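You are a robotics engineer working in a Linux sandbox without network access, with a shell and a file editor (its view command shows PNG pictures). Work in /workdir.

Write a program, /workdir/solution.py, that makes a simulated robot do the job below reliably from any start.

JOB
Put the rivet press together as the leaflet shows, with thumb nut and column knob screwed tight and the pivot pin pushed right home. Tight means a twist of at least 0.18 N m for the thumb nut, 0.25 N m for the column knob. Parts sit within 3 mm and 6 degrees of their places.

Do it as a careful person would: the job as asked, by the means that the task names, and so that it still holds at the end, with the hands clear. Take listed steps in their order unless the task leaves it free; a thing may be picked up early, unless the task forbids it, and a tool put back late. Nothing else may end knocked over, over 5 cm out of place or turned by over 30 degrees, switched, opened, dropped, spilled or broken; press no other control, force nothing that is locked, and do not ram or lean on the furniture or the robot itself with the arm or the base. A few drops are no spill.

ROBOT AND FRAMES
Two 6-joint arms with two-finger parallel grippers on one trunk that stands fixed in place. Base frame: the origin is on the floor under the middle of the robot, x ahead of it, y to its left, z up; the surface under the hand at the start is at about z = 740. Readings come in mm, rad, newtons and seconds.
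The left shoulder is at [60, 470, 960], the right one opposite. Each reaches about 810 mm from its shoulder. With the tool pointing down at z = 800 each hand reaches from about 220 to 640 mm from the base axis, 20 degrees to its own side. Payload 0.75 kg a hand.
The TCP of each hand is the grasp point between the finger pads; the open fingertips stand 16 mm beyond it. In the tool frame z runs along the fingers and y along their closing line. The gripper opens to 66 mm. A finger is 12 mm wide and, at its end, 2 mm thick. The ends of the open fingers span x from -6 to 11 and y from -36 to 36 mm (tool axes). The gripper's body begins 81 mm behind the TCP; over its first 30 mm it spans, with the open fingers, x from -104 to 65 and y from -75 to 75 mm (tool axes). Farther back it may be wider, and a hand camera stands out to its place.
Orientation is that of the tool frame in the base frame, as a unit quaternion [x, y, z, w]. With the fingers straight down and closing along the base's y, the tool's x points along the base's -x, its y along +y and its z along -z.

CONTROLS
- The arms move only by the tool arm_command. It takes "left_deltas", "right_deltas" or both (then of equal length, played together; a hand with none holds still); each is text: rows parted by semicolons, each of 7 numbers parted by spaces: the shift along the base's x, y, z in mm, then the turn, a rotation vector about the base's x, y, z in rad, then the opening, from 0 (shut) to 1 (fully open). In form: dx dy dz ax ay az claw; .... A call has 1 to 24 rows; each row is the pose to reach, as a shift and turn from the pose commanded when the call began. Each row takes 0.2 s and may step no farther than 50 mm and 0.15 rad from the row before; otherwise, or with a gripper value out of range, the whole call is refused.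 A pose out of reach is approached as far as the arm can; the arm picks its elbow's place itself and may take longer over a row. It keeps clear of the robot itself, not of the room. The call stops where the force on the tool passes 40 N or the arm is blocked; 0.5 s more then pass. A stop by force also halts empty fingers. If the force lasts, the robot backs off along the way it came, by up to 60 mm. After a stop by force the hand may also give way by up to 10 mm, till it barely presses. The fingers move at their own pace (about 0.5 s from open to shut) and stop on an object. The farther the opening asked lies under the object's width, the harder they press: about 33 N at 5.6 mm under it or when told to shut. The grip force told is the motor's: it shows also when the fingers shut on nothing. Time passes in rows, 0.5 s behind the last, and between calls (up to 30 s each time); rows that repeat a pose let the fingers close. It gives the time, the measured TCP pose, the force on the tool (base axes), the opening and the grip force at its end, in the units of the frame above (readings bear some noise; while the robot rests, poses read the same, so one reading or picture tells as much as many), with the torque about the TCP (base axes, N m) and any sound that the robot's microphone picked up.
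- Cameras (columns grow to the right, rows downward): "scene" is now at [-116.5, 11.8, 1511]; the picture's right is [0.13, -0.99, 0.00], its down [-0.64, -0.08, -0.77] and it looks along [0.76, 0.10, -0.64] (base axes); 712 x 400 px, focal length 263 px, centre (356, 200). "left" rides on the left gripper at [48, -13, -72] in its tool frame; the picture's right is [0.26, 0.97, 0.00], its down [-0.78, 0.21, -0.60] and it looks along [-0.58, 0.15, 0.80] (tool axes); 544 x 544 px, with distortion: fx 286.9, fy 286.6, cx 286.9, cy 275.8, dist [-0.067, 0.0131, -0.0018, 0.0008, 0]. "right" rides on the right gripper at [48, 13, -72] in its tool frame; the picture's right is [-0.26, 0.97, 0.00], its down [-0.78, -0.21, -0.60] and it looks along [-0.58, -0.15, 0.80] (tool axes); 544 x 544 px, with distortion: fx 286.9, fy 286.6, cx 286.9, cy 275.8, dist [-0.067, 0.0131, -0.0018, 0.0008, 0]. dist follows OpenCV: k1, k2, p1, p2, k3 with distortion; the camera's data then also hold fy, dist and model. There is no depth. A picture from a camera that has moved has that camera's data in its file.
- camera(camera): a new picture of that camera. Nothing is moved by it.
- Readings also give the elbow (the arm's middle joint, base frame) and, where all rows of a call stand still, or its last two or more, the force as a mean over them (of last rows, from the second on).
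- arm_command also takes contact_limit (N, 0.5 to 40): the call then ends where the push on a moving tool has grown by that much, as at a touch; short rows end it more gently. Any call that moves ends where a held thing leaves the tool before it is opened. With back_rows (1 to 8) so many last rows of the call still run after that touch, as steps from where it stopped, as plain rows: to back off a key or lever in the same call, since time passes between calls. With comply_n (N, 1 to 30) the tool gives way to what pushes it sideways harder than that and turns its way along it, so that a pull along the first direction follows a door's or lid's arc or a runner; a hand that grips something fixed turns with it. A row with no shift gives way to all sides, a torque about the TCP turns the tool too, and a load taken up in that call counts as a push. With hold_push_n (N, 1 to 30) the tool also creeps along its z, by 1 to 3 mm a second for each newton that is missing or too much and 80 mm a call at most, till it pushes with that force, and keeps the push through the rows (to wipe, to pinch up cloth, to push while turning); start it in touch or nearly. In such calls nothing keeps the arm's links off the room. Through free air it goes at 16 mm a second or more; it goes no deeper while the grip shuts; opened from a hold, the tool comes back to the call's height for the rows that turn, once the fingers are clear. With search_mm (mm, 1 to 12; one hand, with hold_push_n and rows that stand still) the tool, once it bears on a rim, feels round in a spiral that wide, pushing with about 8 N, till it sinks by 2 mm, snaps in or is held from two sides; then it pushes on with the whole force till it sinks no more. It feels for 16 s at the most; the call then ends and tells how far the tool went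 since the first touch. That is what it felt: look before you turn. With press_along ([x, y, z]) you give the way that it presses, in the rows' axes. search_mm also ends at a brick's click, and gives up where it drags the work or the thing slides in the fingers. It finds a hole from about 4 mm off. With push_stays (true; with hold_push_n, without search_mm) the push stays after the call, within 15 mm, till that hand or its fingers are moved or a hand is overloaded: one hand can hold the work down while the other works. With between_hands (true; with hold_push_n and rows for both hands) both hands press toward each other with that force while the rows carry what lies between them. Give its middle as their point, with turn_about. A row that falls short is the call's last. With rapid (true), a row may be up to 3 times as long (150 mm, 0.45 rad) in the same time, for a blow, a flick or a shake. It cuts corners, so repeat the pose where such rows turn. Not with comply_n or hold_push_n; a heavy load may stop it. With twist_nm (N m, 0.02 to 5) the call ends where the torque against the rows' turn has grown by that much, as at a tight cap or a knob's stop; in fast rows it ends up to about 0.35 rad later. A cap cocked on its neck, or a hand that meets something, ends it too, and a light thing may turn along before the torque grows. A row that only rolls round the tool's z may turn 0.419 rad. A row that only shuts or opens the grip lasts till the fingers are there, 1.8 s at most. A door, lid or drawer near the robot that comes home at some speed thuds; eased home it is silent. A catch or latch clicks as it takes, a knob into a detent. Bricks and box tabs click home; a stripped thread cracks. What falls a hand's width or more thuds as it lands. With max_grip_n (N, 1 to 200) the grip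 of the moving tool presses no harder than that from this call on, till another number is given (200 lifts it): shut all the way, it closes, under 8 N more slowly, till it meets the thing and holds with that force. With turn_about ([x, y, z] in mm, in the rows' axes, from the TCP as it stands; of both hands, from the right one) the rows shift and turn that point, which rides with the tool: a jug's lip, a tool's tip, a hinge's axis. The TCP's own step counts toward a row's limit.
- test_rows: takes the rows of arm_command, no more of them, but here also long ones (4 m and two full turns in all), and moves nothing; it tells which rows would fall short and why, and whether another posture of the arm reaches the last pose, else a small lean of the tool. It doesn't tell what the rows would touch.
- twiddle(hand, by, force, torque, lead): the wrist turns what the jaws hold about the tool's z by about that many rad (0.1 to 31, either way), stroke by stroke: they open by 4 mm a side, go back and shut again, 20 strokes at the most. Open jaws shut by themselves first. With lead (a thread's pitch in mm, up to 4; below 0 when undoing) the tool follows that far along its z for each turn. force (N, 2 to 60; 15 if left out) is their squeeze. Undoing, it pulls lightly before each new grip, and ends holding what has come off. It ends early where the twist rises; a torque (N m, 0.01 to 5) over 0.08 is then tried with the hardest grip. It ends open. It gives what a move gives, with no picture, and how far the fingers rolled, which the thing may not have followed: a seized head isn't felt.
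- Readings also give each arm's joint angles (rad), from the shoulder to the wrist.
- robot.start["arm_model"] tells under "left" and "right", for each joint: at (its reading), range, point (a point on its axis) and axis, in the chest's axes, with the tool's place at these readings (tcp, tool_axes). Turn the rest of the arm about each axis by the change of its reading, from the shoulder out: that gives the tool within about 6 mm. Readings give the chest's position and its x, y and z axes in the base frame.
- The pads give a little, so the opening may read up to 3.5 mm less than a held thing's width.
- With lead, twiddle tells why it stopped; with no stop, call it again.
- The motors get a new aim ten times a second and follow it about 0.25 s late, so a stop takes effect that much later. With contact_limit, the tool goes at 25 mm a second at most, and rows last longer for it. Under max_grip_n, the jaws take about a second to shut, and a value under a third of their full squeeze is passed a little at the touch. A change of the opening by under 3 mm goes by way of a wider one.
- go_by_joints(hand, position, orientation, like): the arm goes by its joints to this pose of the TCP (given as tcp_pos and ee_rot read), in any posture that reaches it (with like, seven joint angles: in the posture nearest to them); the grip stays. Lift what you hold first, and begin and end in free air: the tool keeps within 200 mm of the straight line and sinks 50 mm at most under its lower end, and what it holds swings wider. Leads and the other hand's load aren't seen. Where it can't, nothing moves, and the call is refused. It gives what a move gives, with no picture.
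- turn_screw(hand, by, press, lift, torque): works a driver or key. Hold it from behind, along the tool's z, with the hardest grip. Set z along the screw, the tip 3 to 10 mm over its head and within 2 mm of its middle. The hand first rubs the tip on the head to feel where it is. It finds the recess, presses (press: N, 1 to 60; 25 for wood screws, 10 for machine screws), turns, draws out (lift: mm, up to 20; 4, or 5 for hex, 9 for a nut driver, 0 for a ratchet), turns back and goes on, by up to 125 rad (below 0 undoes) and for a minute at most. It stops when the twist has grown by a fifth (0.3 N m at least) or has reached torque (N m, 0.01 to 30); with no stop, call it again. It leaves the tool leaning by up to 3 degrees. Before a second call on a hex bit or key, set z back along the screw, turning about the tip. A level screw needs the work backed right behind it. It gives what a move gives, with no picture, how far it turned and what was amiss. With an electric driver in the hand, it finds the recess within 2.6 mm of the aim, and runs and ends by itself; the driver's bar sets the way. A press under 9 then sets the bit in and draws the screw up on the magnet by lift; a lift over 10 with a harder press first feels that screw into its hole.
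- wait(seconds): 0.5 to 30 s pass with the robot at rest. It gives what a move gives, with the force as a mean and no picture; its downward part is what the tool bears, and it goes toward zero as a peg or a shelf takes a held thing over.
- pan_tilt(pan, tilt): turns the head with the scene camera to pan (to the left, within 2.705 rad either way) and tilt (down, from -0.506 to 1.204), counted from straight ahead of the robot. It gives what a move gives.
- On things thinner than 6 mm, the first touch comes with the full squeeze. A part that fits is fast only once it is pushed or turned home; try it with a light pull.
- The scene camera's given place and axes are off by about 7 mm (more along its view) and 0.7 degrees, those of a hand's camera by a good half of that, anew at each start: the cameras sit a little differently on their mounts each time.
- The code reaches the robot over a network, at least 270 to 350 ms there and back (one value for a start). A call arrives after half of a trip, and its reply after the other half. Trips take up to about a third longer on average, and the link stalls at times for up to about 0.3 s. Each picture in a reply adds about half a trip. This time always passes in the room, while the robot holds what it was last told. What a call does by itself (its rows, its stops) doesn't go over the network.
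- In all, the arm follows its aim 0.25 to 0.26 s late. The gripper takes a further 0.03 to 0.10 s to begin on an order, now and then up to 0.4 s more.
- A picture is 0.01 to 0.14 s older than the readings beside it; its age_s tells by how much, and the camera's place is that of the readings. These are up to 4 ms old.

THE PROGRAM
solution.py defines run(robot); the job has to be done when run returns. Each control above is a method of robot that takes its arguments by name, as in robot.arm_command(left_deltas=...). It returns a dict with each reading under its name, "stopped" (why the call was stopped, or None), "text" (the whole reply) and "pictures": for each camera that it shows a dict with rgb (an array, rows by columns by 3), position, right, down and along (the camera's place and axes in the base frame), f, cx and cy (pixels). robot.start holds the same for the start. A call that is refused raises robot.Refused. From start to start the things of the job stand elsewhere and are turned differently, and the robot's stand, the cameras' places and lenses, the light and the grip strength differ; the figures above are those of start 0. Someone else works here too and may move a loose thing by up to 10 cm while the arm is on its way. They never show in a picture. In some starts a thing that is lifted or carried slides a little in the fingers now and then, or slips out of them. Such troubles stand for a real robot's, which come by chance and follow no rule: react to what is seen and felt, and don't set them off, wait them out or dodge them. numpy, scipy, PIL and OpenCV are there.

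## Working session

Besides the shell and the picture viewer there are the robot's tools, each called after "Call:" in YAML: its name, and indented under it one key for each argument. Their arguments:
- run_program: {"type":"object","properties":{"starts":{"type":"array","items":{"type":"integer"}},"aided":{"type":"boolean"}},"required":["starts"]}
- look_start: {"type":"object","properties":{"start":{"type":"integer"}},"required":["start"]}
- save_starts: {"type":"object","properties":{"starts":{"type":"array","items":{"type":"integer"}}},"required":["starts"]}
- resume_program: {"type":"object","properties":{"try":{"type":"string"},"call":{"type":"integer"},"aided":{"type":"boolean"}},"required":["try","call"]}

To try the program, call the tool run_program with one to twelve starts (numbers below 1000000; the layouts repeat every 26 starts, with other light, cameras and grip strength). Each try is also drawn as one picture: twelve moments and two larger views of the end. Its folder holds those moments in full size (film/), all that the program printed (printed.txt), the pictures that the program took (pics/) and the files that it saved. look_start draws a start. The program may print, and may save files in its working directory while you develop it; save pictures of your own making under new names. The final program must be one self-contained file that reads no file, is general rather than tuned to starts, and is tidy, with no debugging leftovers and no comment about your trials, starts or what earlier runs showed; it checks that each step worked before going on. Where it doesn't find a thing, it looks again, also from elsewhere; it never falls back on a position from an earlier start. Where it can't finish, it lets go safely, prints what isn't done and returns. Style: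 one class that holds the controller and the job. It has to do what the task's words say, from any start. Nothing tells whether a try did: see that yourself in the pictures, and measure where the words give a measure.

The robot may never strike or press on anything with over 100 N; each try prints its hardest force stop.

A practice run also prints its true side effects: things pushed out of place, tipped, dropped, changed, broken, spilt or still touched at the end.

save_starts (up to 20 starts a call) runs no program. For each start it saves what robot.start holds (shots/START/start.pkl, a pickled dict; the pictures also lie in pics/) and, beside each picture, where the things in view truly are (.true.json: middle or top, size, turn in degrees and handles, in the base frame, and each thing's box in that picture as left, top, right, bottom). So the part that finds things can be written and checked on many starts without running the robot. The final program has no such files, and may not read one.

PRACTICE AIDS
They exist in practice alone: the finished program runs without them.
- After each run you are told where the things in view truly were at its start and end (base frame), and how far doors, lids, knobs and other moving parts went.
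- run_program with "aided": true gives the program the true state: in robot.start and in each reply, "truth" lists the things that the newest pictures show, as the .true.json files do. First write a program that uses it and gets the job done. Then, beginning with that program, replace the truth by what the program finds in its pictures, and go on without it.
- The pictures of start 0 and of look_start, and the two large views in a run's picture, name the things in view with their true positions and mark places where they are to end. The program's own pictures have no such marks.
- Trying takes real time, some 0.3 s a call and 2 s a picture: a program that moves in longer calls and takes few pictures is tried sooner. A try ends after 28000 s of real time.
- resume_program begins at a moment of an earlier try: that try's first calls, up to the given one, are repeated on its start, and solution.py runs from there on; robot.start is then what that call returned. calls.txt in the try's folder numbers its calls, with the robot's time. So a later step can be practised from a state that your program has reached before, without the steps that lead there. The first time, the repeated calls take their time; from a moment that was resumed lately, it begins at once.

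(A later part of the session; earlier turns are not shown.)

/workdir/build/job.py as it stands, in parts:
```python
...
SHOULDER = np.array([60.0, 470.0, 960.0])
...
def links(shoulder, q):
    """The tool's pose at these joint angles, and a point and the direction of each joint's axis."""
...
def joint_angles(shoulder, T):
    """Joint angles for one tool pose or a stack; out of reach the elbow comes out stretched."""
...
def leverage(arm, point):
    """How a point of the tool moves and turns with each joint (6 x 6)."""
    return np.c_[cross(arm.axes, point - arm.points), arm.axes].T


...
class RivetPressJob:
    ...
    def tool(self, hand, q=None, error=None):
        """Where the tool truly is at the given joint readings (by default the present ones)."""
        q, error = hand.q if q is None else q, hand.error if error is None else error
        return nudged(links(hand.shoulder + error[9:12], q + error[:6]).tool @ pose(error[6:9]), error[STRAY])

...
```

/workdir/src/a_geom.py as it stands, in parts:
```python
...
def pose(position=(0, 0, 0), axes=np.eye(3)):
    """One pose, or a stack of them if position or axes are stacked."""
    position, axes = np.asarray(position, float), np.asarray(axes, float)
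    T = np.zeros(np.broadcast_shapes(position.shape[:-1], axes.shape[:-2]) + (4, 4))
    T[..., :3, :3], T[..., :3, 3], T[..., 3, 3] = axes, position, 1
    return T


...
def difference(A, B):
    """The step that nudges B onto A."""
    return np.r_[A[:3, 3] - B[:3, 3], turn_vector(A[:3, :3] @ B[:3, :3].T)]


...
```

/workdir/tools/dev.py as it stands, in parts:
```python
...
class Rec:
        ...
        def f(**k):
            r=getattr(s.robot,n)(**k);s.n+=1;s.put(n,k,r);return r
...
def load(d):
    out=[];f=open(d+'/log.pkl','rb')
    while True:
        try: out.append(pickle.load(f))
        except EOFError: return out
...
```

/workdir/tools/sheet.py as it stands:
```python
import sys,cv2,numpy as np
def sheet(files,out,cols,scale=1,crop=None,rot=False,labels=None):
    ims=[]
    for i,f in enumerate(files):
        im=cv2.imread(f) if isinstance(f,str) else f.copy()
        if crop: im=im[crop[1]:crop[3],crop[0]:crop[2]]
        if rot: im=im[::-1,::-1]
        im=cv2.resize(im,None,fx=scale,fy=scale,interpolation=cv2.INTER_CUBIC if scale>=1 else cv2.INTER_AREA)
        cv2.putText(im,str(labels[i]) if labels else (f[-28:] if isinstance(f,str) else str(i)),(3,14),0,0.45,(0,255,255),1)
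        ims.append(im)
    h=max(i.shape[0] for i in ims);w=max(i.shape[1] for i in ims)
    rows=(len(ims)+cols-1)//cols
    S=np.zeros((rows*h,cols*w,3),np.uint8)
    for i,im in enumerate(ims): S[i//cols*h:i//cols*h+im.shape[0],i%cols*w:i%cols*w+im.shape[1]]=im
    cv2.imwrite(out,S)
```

```bash
cd /workdir/tools; cat > fr.py <<'E'
from dev import *
from scipy.optimize import least_squares
D=pickle.load(open('../runs/014_start11/D.pkl','rb'))
enc=lambda r,h,s:np.array(r[h+'_joint angles'])[[0,1,3,4,5,6]]*[-s,1,1,-s,1,-s]
rd=lambda r,h:pose(r[h+'_tcp_pos'],Rotation.from_quat(r[h+'_ee_rot']).as_matrix())
for k,(h,s) in enumerate((('left',1),('right',-1))):
    sh=SHOULDER*(1,s,1)
    E=np.array([difference(links(sh,enc(d[3],h,s)).tool,rd(d[3],h)) for d in D])*[1,1,1,1e3,1e3,1e3];print(h,'fk(enc)-read',E.mean(0).round(2),E.std(0).round(2).tolist())
    for m in ('m0','m1','m2'):
        X=[d for d in D if d[0]==m];S=np.array([d[4] for d in X])
        for nm,f in(('enc',lambda d:enc(d[3],h,s)),('tcp',lambda d:joint_angles(sh,rd(d[3],h)))):
            L=np.array([d[2][k]+d[1]-f(d) for d in X])*1e3;c=np.zeros(6);w=c.copy();res=L.copy()
            for j in range(6):
                A=np.c_[np.ones(len(L)),S[:,j]];x=np.linalg.lstsq(A,L[:,j],rcond=None)[0];c[j],w[j]=x;res[:,j]-=A@x
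            J=leverage(links(sh,X[0][2][k]),links(sh,X[0][2][k]).tool[:3,3])[:3]
            print(' ',m,nm,'c',c,'w',w,'res',res.std(0),'mm',(res@J.T/1e3).std(0).round(2).tolist())
    X=[d for d in D if d[0]=='stair'][:20]
    for j in range(6): print('  stair',j,np.array([(enc(d[3],h,s)-X[0][2][k])[j]*1e3*np.sign(d[1][j]) for d in X]).round().astype(int))
print([d[3]['left_joint angles'] for d in X[:5]])
E
python3 fr.py | sed 's/  */ /g'
```

```text
left fk(enc)-read [ 0.2 -0.2 -0.1 0.8 0.5 -0.8] [0.3, 0.27, 0.34, 1.04, 1.16, 1.2]
 m0 enc c [ -1.8 -19.4 -5.1 3.3 -3.7 -4.2] w [ 2.5 20.1 8.4 3.3 5.7 6.1] res [1.3 1.8 3.8 2.8 3.9 3.1] mm [0.62, 0.65, 0.83]
 m0 tcp c [ -1.7 -17.6 -7.2 3.3 -2.4 -3.1] w [ 2.3 20.1 7.8 3.6 5.1 6.2] res [1.7 1.8 4.2 2.6 4.8 2.9] mm [0.63, 0.75, 0.74]
 m1 enc c [ -1.4 -20. -4.4 3.9 -5.5 -6.5] w [ 2.6 18.7 6.2 2.4 3.4 3.7] res [1.4 1.7 2.7 2.5 2.6 4.2] mm [0.45, 0.51, 0.85]
 m1 tcp c [ -1.7 -18.5 -6.2 3.8 -3.6 -6.1] w [ 2.7 19.1 5.8 2.9 3.5 3. ] res [1.5 1.6 2.8 2.9 2.9 4.8] mm [0.57, 0.52, 0.77]
 m2 enc c [ -2. -19.1 -6.1 3.3 -3.7 -3.6] w [ 1. 0.8 0.2 -0.4 -1.3 1.2] res [1.4 2.6 3.4 3. 2.1 3. ] mm [0.77, 0.98, 1.34]
 m2 tcp c [ -2. -17.8 -8.4 3.2 -2.1 -2.9] w [ 0.8 0.9 0.5 -0.3 -0.6 1. ] res [1.2 2.8 3.2 3. 2.1 3.6] mm [0.67, 0.92, 1.35]
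 stair 0 [-5 -5 -5 -1 1 2 2 2 6 6 -6 -6 -5 -3 2 2 2 6 6 6]
 stair 1 [-39 -37 -37 -36 -36 -34 -34 -32 -30 -30 1 3 4 6 6 6 6 8 9 9]
 stair 2 [ -6 -6 -4 -4 -2 -2 0 0 1 1 -11 -11 -9 -7 -6 -6 -6 -4 -4 -2]
 stair 3 [ -8 -7 -7 -3 -3 2 2 4 6 6 -10 -10 -8 -7 6 6 7 9 9 11]
 stair 4 [ 6 7 7 7 7 7 9 9 11 11 2 4 4 7 7 7 7 7 9 9]
 stair 5 [9 9 9 9 9 9 9 9 9 9 7 7 9 9 9 9 7 7 7 7]
right fk(enc)-read [ 0.3 0.3 -0. -0.5 0.2 0.7] [0.25, 0.29, 0.36, 1.08, 1.1, 1.14]
 m0 enc c [ 2.2 -18.3 -3.7 -5.6 -4.8 7. ] w [ 3.3 19.3 8.8 3.3 3.4 4.8] res [2.4 2.3 2.4 2.6 2.8 4. ] mm [0.75, 0.83, 0.93]
 m0 tcp c [ 2.2 -16.3 -6.7 -6.2 -2.8 6.3] w [ 3.4 19.4 9.4 3.1 3.1 5.1] res [2.4 2.6 2.7 2.4 3. 4.1] mm [0.78, 0.8, 0.9]
 m1 enc c [ 2.2 -18.6 -3. -4.9 -7.1 6.6] w [ 3. 20. 8.3 0.4 3.3 4.1] res [1.6 1.3 3.2 2.4 3.1 3.3] mm [0.54, 0.47, 0.73]
 m1 tcp c [ 2.1 -17.2 -5. -4.7 -5.9 6. ] w [ 3. 19.6 8.9 0.8 3.3 3.4] res [1.8 1.2 2.8 2.9 3. 3.4] mm [0.58, 0.41, 0.66]
 m2 enc c [ 2.1 -18.1 -3.8 -5.9 -6.5 6.8] w [-0. 0.7 -0.5 -0.8 0.8 1.1] res [1.6 3.2 3.8 2.5 2.2 2.9] mm [0.7, 0.95, 0.68]
 m2 tcp c [ 2.2 -16.6 -6. -6.3 -4.8 6.9] w [-0. 0.4 -0.9 -0.6 0.8 0.7] res [1.5 3.5 4.2 2.5 2.4 2.8] mm [0.66, 0.97, 0.71]
 stair 0 [ 0 2 2 6 6 7 7 9 9 12 0 0 0 0 0 2 2 6 6 7]
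 stair 1 [-34 -34 -32 -32 -31 -29 -29 -27 -27 -25 1 3 5 5 6 6 8 11 11 11]
 stair 2 [ -8 -8 -6 -6 -5 -5 -1 1 1 2 -12 -6 -6 -5 -3 -3 -1 1 1 2]
 stair 3 [ 7 7 12 12 8 14 14 14 14 21 5 5 5 5 5 5 5 7 7 8]
 stair 4 [ 7 7 7 9 9 9 13 16 16 20 6 9 9 13 14 14 13 14 14 14]
 stair 5 [-11 -11 -11 -11 -4 -4 -4 -4 -4 -4 -11 -11 -11 0 3 3 3 3 3 3]
[[0.75, 0.314, 0.0, 1.73, 0.031, 0.84, -0.07], [0.75, 0.312, 0.0, 1.73, 0.03, 0.841, -0.07], [0.75, 0.312, 0.0, 1.728, 0.03, 0.841, -0.07], [0.754, 0.311, 0.0, 1.728, 0.026, 0.841, -0.07], [0.756, 0.311, 0.0, 1.726, 0.026, 0.841, -0.07]]
```

```bash
cd /workdir; ls; wc -l src/*.py tools/*.py
```

```text
build
pics
runs
shots
solution.py
src
start0
tools
v
  278 src/a_geom.py
  203 src/b_see.py
  125 src/c_arm.py
   40 src/d_parts.py
  146 src/e_state.py
  180 src/f_move.py
   33 src/g_view.py
   38 tools/ba.py
   80 tools/ba2.py
   12 tools/build.py
   90 tools/dev.py
   35 tools/dimfit.py
   18 tools/dims0.py
    8 tools/errs.py
   97 tools/ex.py
   45 tools/fingerfit.py
   19 tools/fr.py
   13 tools/geo.py
   12 tools/jl.py
   27 tools/kin.py
    7 tools/lay.py
   30 tools/loc.py
   13 tools/pv.py
   15 tools/rect.py
   15 tools/sheet.py
   16 tools/stic.py
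   14 tools/torq.py
   12 tools/truths.py
 1621 total
```

```bash
cd /workdir; cat src/a_geom.py src/b_see.py
```

```text
"""Assembles the rivet press with two soft arms, guided by the hand cameras.

Lengths are in mm and angles in rad. A pose is a 4 x 4 matrix in the base frame.
"""
import heapq
from itertools import islice
from types import SimpleNamespace as Record

import cv2
import numpy as np
from scipy.spatial import ConvexHull
from scipy.spatial.distance import cdist
from scipy.spatial.transform import Rotation

EX, EY, EZ = np.eye(3)
DEG = np.pi / 180


# ---------------------------------------------------------------- poses

def turn(vector):
    vector = np.asarray(vector, float)
    if vector.ndim == 1:
        return cv2.Rodrigues(vector)[0]
    return Rotation.from_rotvec(vector.reshape(-1, 3)).as_matrix().reshape(vector.shape + (3,))


def turn_vector(matrix):
    return Rotation.from_matrix(matrix).as_rotvec()


def pose(position=(0, 0, 0), axes=np.eye(3)):
    """One pose, or a stack of them if position or axes are stacked."""
    position, axes = np.asarray(position, float), np.asarray(axes, float)
    T = np.zeros(np.broadcast_shapes(position.shape[:-1], axes.shape[:-2]) + (4, 4))
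    T[..., :3, :3], T[..., :3, 3], T[..., 3, 3] = axes, position, 1
    return T


def spun(axis, angles):
    """Poses turned about an axis through the origin."""
    return pose(axes=turn(np.multiply.outer(angles, axis)))


def inverse(T):
    axes = np.swapaxes(T[..., :3, :3], -1, -2)
    return pose(-(axes @ T[..., :3, 3:])[..., 0], axes)


def apply(T, points):
    points = np.asarray(points, float)
    origin = T[..., None, :3, 3] if points.ndim > 1 else T[..., :3, 3]
    return points @ np.swapaxes(T[..., :3, :3], -1, -2) + origin


def shifted(T, shift):
    return pose(T[..., :3, 3] + shift, T[..., :3, :3])


def nudged(T, step):
    """T shifted by step[:3] and turned about its own origin by step[3:], both in base axes."""
    return pose(T[:3, 3] + step[..., :3], turn(step[..., 3:]) @ T[:3, :3])


def difference(A, B):
    """The step that nudges B onto A."""
    return np.r_[A[:3, 3] - B[:3, 3], turn_vector(A[:3, :3] @ B[:3, :3].T)]


def between(A, B, count):
    """Poses on the straight way from A to B, without A."""
    return nudged(A, np.outer(np.arange(1, count + 1) / count, difference(B, A)))


def lever_arm(offset):
    """Maps the nudge of a body to that of a frame which is fixed to it at the offset."""
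    A = np.eye(6)
    A[:3, 3:] = cross(np.eye(3), offset).T
    return A


def unit(v):
    v = np.asarray(v, float)
    return v / np.maximum(np.linalg.norm(v, axis=-1, keepdims=True), 1e-12)


def norm(v):
    return float(np.linalg.norm(v))


def cross(a, b):
    return a[..., [1, 2, 0]] * b[..., [2, 0, 1]] - a[..., [2, 0, 1]] * b[..., [1, 2, 0]]


def angle_between(a, b):
    return float(np.arccos(np.clip(unit(a) @ unit(b), -1, 1)))


def aligning(a, b):
    """The least rotation that takes direction a to direction b."""
    axis = cross(unit(a), unit(b))
    if norm(axis) < 1e-9:
        axis = cross(unit(a), EX if abs(unit(a)[0]) < 0.9 else EY)
    return turn(unit(axis) * angle_between(a, b))


# ---------------------------------------------------------------- shapes

def box(xs, ys, zs, paint=None, bevel=0.0):
    """A block between the given bounds; without paint it is a hole."""
    low, high = np.array([xs, ys, zs], float).T
    return Record(round=False, T=pose((low + high) / 2), half=(high - low) / 2, paint=paint, bevel=bevel)


def rod(start, end, diameter, paint=None, bevel=0.0):
    """A cylinder between two points; without paint it is a bore."""
    start, end = np.array(start, float), np.array(end, float)
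    half = np.array([diameter, diameter, norm(end - start)]) / 2
    return Record(round=True, T=pose((start + end) / 2, aligning(EZ, end - start)), half=half, paint=paint,
                  bevel=bevel)


def post(x, y, zs, diameter, paint=None, bevel=0.0):
    return rod((x, y, zs[0]), (x, y, zs[1]), diameter, paint, bevel)


def piece_distance(piece, points):
    """Signed distance of points from one piece."""
    d = np.abs((points - piece.T[:3, 3]) @ piece.T[:3, :3])
    if piece.round:
        d = np.stack([np.hypot(d[:, 0], d[:, 1]) - piece.half[0], d[:, 2] - piece.half[2]], 1)
    else:
        d = d - piece.half
    return np.sqrt((np.maximum(d, 0) ** 2).sum(1)) + np.minimum(d.max(1), 0)


def filled(pieces, points):
    solid = np.any([piece_distance(p, points) < 0 for p in pieces if p.paint], 0)
    for p in pieces:
        if not p.paint:
            solid &= piece_distance(p, points) > 0
    return solid


def piece_edges(piece, step):
    """Rows of (point, normal of one face, normal of the other) along the edges of a piece."""
    rows = []
    if piece.round:
        a = np.linspace(0, 2 * np.pi, max(14, int(2 * np.pi * piece.half[0] / step)), endpoint=False)
        out = np.stack([np.cos(a), np.sin(a), 0 * a], 1)
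        for up in (EZ, -EZ):
            rows.append(np.stack([(out + up) * piece.half, out, up + 0 * out], 1))
    else:
        for k in range(3):
            n = max(2, int(2 * piece.half[k] / step))
            along = np.outer((np.arange(n) + 0.5) / n * 2 - 1, np.eye(3)[k])
            for one in np.outer((1, -1), np.eye(3)[k - 1]):
                for other in np.outer((1, -1), np.eye(3)[k - 2]):
                    rows.append(np.stack([(along + one + other) * piece.half, one + 0 * along,
                                          other + 0 * along], 1))
    rows = np.vstack(rows) @ piece.T[:3, :3].T
    rows[:, 0] += piece.T[:3, 3]
    return rows


def piece_skin(piece, step=8.0):
    """Points spread over the surface of a piece."""
    x, y, z = (np.linspace(-1, 1, int(2 * h / step) + 2) for h in piece.half)
    if piece.round:
        a = np.linspace(0, 2 * np.pi, 12, endpoint=False)
        points = np.array([(np.cos(t), np.sin(t), h) for t in a for h in z])
    else:
        points = np.stack(np.meshgrid(x, y, z), -1).reshape(-1, 3)
        points = points[np.abs(points).max(1) == 1]
    return apply(piece.T, points * piece.half)


def shape(step, *pieces):
    """A body made of pieces, with points every step mm along its true edges."""
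    rows = [piece_edges(p, min(step, 0.5 * p.half.max())) for p in pieces]
    owner = np.concatenate([np.full(len(r), i) for i, r in enumerate(rows)])
    point, one, other = np.vstack(rows).transpose(1, 0, 2)
    around = sum(filled(pieces, point + 0.2 * (a * one + b * other)).astype(int) for a in (1, -1) for b in (1, -1))
    keep = around % 2 == 1
    bevel = np.array([p.bevel for p in pieces])[owner] * (around == 1)
    low, high = point.min(0), point.max(0)
    return Record(pieces=pieces, step=step, point=point[keep], one=one[keep], other=other[keep],
                  bevel=bevel[keep], owner=owner[keep], convex=around[keep] == 1, bounds=box(*zip(low, high)),
                  middle=(low + high) / 2, radius=norm(high - low) / 2,
                  skin=np.vstack([piece_skin(p) for p in pieces if p.paint]))


def body_distance(body, T, points, within):
    """Distance of points from the body at T; beyond `within` it is only a lower bound."""
    local = (points - T[:3, 3]) @ T[:3, :3]
    distance = piece_distance(body.bounds, local)
    near = distance < within
    if near.any():
        distance[near] = np.min([piece_distance(p, local[near]) for p in body.pieces if p.paint], 0)
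    return distance


def solid(corners):
    """A convex solid: its corners and the planes of its faces."""
    hull = ConvexHull(corners)
    return Record(corners=hull.points[hull.vertices], faces=hull.points[hull.simplices],
                  planes=np.unique(hull.equations.round(4), axis=0))


def solid_distance(body, points):
    return (points @ body.planes[:, :3].T + body.planes[:, 3]).max(1)


def behind_solid(body, eye, points, margin):
    """Which points a convex solid, grown by the margin, hides from the eye."""
    start = body.planes[:, :3] @ eye + body.planes[:, 3] - margin
    rate = (points - eye) @ body.planes[:, :3].T
    crossing = -start / np.where(np.abs(rate) < 1e-9, 1e-9, rate)
    enter = np.where(rate < 0, crossing, 0).max(1)
    return enter < np.where(rate < 0, 1, crossing).min(1).clip(max=1)


def ray_span(piece, eye, rays):
    """Where rays from eye enter and leave a piece, in units of their length."""
    o = (eye - piece.T[:3, 3]) @ piece.T[:3, :3]
    d = rays @ piece.T[:3, :3]
    d = np.where(np.abs(d) < 1e-9, 1e-9, d)
    a, b = (-piece.half - o) / d, (piece.half - o) / d
    near, far = np.minimum(a, b), np.maximum(a, b)
    if not piece.round:
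        return near.max(1), far.min(1)
    flat = d[:, 0] ** 2 + d[:, 1] ** 2
    mid = -(d[:, :2] @ o[:2]) / flat
    square = mid ** 2 - (o[:2] @ o[:2] - piece.half[0] ** 2) / flat
    root = np.where(square > 0, np.sqrt(np.abs(square)), -1.0)
    return np.maximum(near[:, 2], mid - root), np.minimum(far[:, 2], mid + root)


def first_hit(body, eye, rays):
    """How far along each ray the body is met (inf if not), and which piece is met."""
    holes = [ray_span(p, eye, rays) for p in body.pieces if not p.paint]
    depth, owner = np.full(len(rays), np.inf), np.full(len(rays), -1)
    for i, p in enumerate(body.pieces):
        if p.paint:
            near, far = ray_span(p, eye, rays)
            for a, b in holes:
                near = np.where((a <= near + 1e-4) & (b > near), b, near)
            hit = (near < far - 1e-4) & (near > 0) & (near < depth)
            depth[hit], owner[hit] = near[hit], i
    return depth, owner


def outline(body, eye):
    """Edge points of a body that an eye in its frame sees: points, tangents, outward normals, pieces, rim flags."""
    view = unit(eye - body.point)
    a, b = (view * body.one).sum(1), (view * body.other).sum(1)
    rim = (a * b < 0) & body.convex
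    out = unit(np.where(rim[:, None], np.abs(b)[:, None] * body.one + np.abs(a)[:, None] * body.other,
                        body.one + body.other))
    keep = ~body.convex | (np.maximum(a, b) > 0)
    points = body.point + body.bevel[:, None] * (out - body.one - body.other)
    rows = [(body.point[keep], points[keep], cross(body.one, body.other)[keep], out[keep], body.owner[keep],
             rim[keep])]
    for i, p in enumerate(body.pieces):
        o = (eye - p.T[:3, 3]) @ p.T[:3, :3]
        if p.round and p.paint and np.hypot(o[0], o[1]) > p.half[0]:
            n = max(3, int(2 * p.half[2] / min(body.step, 2.5)))
            along = np.outer(((np.arange(n) + 0.5) / n * 2 - 1) * (p.half[2] - p.bevel), EZ)
            for side in (1, -1):
                a = np.arctan2(o[1], o[0]) + side * np.arccos(p.half[0] / np.hypot(o[0], o[1]))
                out = np.array([np.cos(a), np.sin(a), 0])
                points = apply(p.T, along + p.half[0] * out)
                rows.append((points, points, np.tile(p.T[:3, 2], (n, 1)), np.tile(p.T[:3, :3] @ out, (n, 1)),
                             np.full(n, i), np.ones(n, bool)))
    sharp, *columns = [np.concatenate(c) for c in zip(*rows)]
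    rays = sharp - eye
    seen = first_hit(body, eye, rays)[0] > 1 - 2.0 / np.linalg.norm(rays, axis=1)
    return [c[seen] for c in columns]
from a_geom import *


# ---------------------------------------------------------------- pictures

def develop(picture):
    """Undistorts a picture and prepares its colours and edges for measuring."""
    K = np.array([[picture["f"], 0, picture["cx"]], [0, picture.get("fy", picture["f"]), picture["cy"]], [0, 0, 1.0]])
    rgb = np.ascontiguousarray(picture["rgb"])
    if "dist" in picture:
        maps = cv2.initUndistortRectifyMap(K, np.array(picture["dist"], float), None, K, rgb.shape[1::-1],
                                           cv2.CV_32FC1)
        rgb = cv2.remap(rgb, *maps, cv2.INTER_CUBIC, borderMode=cv2.BORDER_REPLICATE)
    smooth = cv2.GaussianBlur(rgb.astype(np.float32), (0, 0), 0.7)
    light = cv2.GaussianBlur(smooth.mean(2), (0, 0), 5.0)[..., None] + 40
    gx, gy = (cv2.Scharr(smooth, -1, *order, scale=1 / 32) / np.sqrt(light * 140) * 140 for order in ((1, 0), (0, 1)))
    tensor = np.dstack([(gx * gx).sum(2), (gx * gy).sum(2), (gy * gy).sum(2)])
    U, _, V = np.linalg.svd(np.stack([picture["right"], picture["down"], picture["along"]], 1))
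    told = pose(picture["position"], U @ V)
    return Record(rgb=rgb, smooth=smooth, tensor=tensor, f=np.diag(K)[:2].copy(), centre=K[:2, 2].copy(), told=told,
                  T=told, clear=np.ones(rgb.shape[:2], bool), maps={}, screens=[])


def project(view, points):
    local = (points - view.T[:3, 3]) @ view.T[:3, :3]
    return local[..., :2] / np.maximum(local[..., 2:], 1) * view.f + view.centre, local[..., 2]


def rays_of(view, pixels):
    flat = (np.asarray(pixels, float) - view.centre) / view.f
    return np.concatenate([flat, np.ones_like(flat[..., :1])], -1) @ view.T[:3, :3].T


def in_sight(view, pixels, depth):
    height, width = view.clear.shape
    u, v = np.rint(pixels[..., 0]).astype(int), np.rint(pixels[..., 1]).astype(int)
    inside = (u > 2) & (u < width - 3) & (v > 2) & (v < height - 3) & (depth > 20)
    return inside & view.clear[np.clip(v, 0, height - 1), np.clip(u, 0, width - 1)]


def sample(image, pixels):
    return cv2.remap(image, pixels.astype(np.float32), None, cv2.INTER_LINEAR, borderMode=cv2.BORDER_REPLICATE)


def crosswise(tensor, nx, ny):
    """Strength of the edges whose normal is (nx, ny)."""
    across = tensor[..., 0] * nx * nx + 2 * tensor[..., 1] * nx * ny + tensor[..., 2] * ny * ny
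    along = tensor[..., 0] + tensor[..., 2] - across
    return np.sqrt(np.maximum(across - 2 * along, 0))


def trace(view, points, tangents):
    """Pixels of edge points, the edge normals there, and how far each moves along that normal per mm."""
    pixels, depth = project(view, points)
    step = project(view, points + 0.1 * tangents)[0] - pixels
    normal = unit(np.stack([step[:, 1], -step[:, 0]], 1))
    scaled = normal * view.f
    slope = np.c_[scaled, -((pixels - view.centre) * normal).sum(1)] / np.maximum(depth, 1)[:, None]
    return pixels, depth, normal, slope @ view.T[:3, :3].T


def edge_offsets(view, pixels, normal, spread):
    """How far along its normal the picture's edge lies from each pixel, and how much that can be trusted."""
    reach = np.ceil(2.5 * spread + 1)
    s = np.arange(-reach, reach + 0.1, 0.5 if spread < 2 else 1.0)
    side = np.stack([normal[:, 1], -normal[:, 0]], 1)[:, None]
    line = pixels[:, None] + s[None, :, None] * normal[:, None]
    tensor = (sample(view.tensor, line + side) + sample(view.tensor, line) + sample(view.tensor, line - side)) / 3
    g = crosswise(tensor, normal[:, :1], normal[:, 1:])
    before, here, after = g[:, :-2], g[:, 1:-1], g[:, 2:]
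    peak = (here >= before) & (here > after)
    where = s[1:-1] + (s[1] - s[0]) * 0.5 * (after - before) / np.maximum(2 * here - before - after, 1e-6) * peak
    weight = peak * here ** 2 / (here ** 2 + 36) * np.exp(-0.5 * (where / spread) ** 2)
    total = weight.sum(1)
    return (weight * where).sum(1) / np.maximum(total, 1e-9), np.minimum(total, 1)


def edge_maps(view, blur):
    """For each of 12 edge directions, how near an edge of that direction each pixel is (0 to 1)."""
    if blur not in view.maps:
        maps = []
        size = 2 * int(blur) + 1
        for a in np.arange(12) * np.pi / 12:
            g = crosswise(view.tensor, np.float32(np.cos(a)), np.float32(np.sin(a))) ** 2
            g = g / (g + 36) * view.clear
            if size > 1:
                g = cv2.dilate(g, cv2.getStructuringElement(cv2.MORPH_ELLIPSE, (size, size)))
            maps.append((255 * cv2.GaussianBlur(g, (0, 0), 0.5 + 0.5 * blur)).astype(np.uint8))
        view.maps[blur] = np.array(maps)
    return view.maps[blur]


def direction_bins(normal):
    return np.rint(np.arctan2(normal[:, 1], normal[:, 0]) / np.pi * 12).astype(int) % 12


def hidden_by(body, T, eye, points, slack=1.5):
    """Which points the body at T hides from the eye."""
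    rays = points - eye
    length = np.linalg.norm(rays, axis=1)
    to_body = apply(T, body.middle) - eye
    along = rays @ to_body / length
    near = (to_body @ to_body - along ** 2 < body.radius ** 2) & (along - body.radius < length)
    hidden = np.zeros(len(points), bool)
    if near.any():
        depth = first_hit(body, apply(inverse(T), eye), rays[near] @ T[:3, :3])[0]
        hidden[near] = depth < 1 - slack / length[near]
    return hidden


def in_the_open(eye, points, others, screens):
    """Which points no (body, pose) of others and no (solid, pose) of screens hides from the eye."""
    free = np.ones(len(points), bool)
    for body, T in others:
        if free.any():
            free[free] = ~hidden_by(body, T, eye, points[free])
    for screen, T in screens:
        if free.any():
            back = inverse(T)
            free[free] = ~behind_solid(screen, apply(back, eye), apply(back, points[free]), 1.5)
    return free


def visible_edges(view, body, T, others=()):
    """The body's edge points (in its own frame) that the view shows, given other (body, pose) pairs."""
    eye = view.T[:3, 3]
    points, tangents, out, owner, rim = outline(body, apply(inverse(T), eye))
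    world = apply(T, points)
    keep = in_sight(view, *project(view, world))
    keep[keep] = in_the_open(eye, world[keep], others, view.screens)
    return Record(points=points[keep], tangents=tangents[keep], out=out[keep], owner=owner[keep], rim=rim[keep],
                  weight=np.where(rim[keep], 1.0, 0.6), share=keep.mean() if len(keep) else 0.0)


def edge_scores(view, edges, poses, blur):
    """How well edge points match the picture if their body stands at each of several like poses."""
    pick = np.linspace(0, len(edges.points) - 1, min(len(edges.points), 120)).astype(int)
    T = poses[0]
    bins = direction_bins(trace(view, apply(T, edges.points[pick]), edges.tangents[pick] @ T[:3, :3].T)[2])
    pixels = np.rint(project(view, apply(poses, edges.points[pick]))[0]).astype(int)
    height, width = view.clear.shape
    values = edge_maps(view, blur)[bins, pixels[..., 1].clip(0, height - 1), pixels[..., 0].clip(0, width - 1)]
    return values @ edges.weight[pick] / 255


def pixel_doubt(view, edges, T, cov):
    """How many pixels the edges may lie off, if the body's pose has this covariance."""
    points = apply(T, edges.points)
    slope = trace(view, points, edges.tangents @ T[:3, :3].T)[3]
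    J = np.c_[slope, cross(points - T[:3, 3], slope)]
    return float(np.sqrt(((J @ cov) * J).sum(1).mean()))


def hunt(sights, T, cov, doubt):
    """The nudge of T, drawn from cov, that lays the edges of (view, edges) pairs best on the pictures."""
    random = np.random.default_rng(0)
    root = np.linalg.cholesky(cov + 1e-12 * np.eye(6))
    best, scale = np.zeros((1, 6)), 1.3
    while doubt * scale > 1:
        draws = np.vstack([best, best[random.integers(len(best), size=1500)] + scale * random.normal(size=(1500, 6))])
        blur = min((1, 2, 4, 8), key=lambda b: abs(b - doubt * scale / 4))
        poses = nudged(T, draws @ root.T)
        score = sum(edge_scores(view, edges, poses, blur) for view, edges in sights)
        score /= sum(min(len(edges.points), 120) for _, edges in sights)
        best = draws[np.argsort(0.002 * (draws ** 2).sum(1) - score)[:25]]
        scale *= 0.4
    return root @ best[0]


def fit_pose(views, body, start, cov, others=()):
    """The pose of a body, near start by cov, that fits the edges in the views; None if they hardly show it."""
    def sights_at(T):
        sights = [(view, visible_edges(view, body, T, others)) for view in views]
        return [(view, edges) for view, edges in sights if len(edges.points) > 10]

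    T, sights = start, sights_at(start)
    if not sights:
        return None
    doubt = max(pixel_doubt(view, edges, T, cov) for view, edges in sights)
    if doubt > 1.2:
        T = nudged(T, hunt(sights, T, cov, doubt))
    prior = np.linalg.inv(cov)
    for spread in (3, 2, 2, 1.4, 1.4, 1, 1)[0 if doubt > 8 else 1:]:
        A, b = prior.copy(), prior @ difference(start, T)
        found = expected = 0.0
        sights = sights_at(T)
        for view, edges in sights:
            points = apply(T, edges.points)
            pixels, depth, normal, slope = trace(view, points, edges.tangents @ T[:3, :3].T)
            offset, trust = edge_offsets(view, pixels, normal, spread)
            J = np.c_[slope, cross(points - T[:3, 3], slope)]
            blur = (0.6 * spread) ** 2 + (0.25 * view.f[0] / depth) ** 2
            weight = trust * edges.weight / blur * min(0.7, 50 / len(points))
            A += J.T @ (J * weight[:, None])
            b += J.T @ (weight * offset)
            found += trust @ edges.weight
            expected += edges.weight.sum()
        if not sights:
            return None
        T = nudged(T, np.linalg.solve(A, b))
    step = difference(T, start)
    return Record(T=T, step=step, cov=np.linalg.inv(A), match=found / expected, amount=expected, doubt=doubt,
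                  surprise=float(np.sqrt(step @ prior @ step)), share=max(edges.share for _, edges in sights))
```

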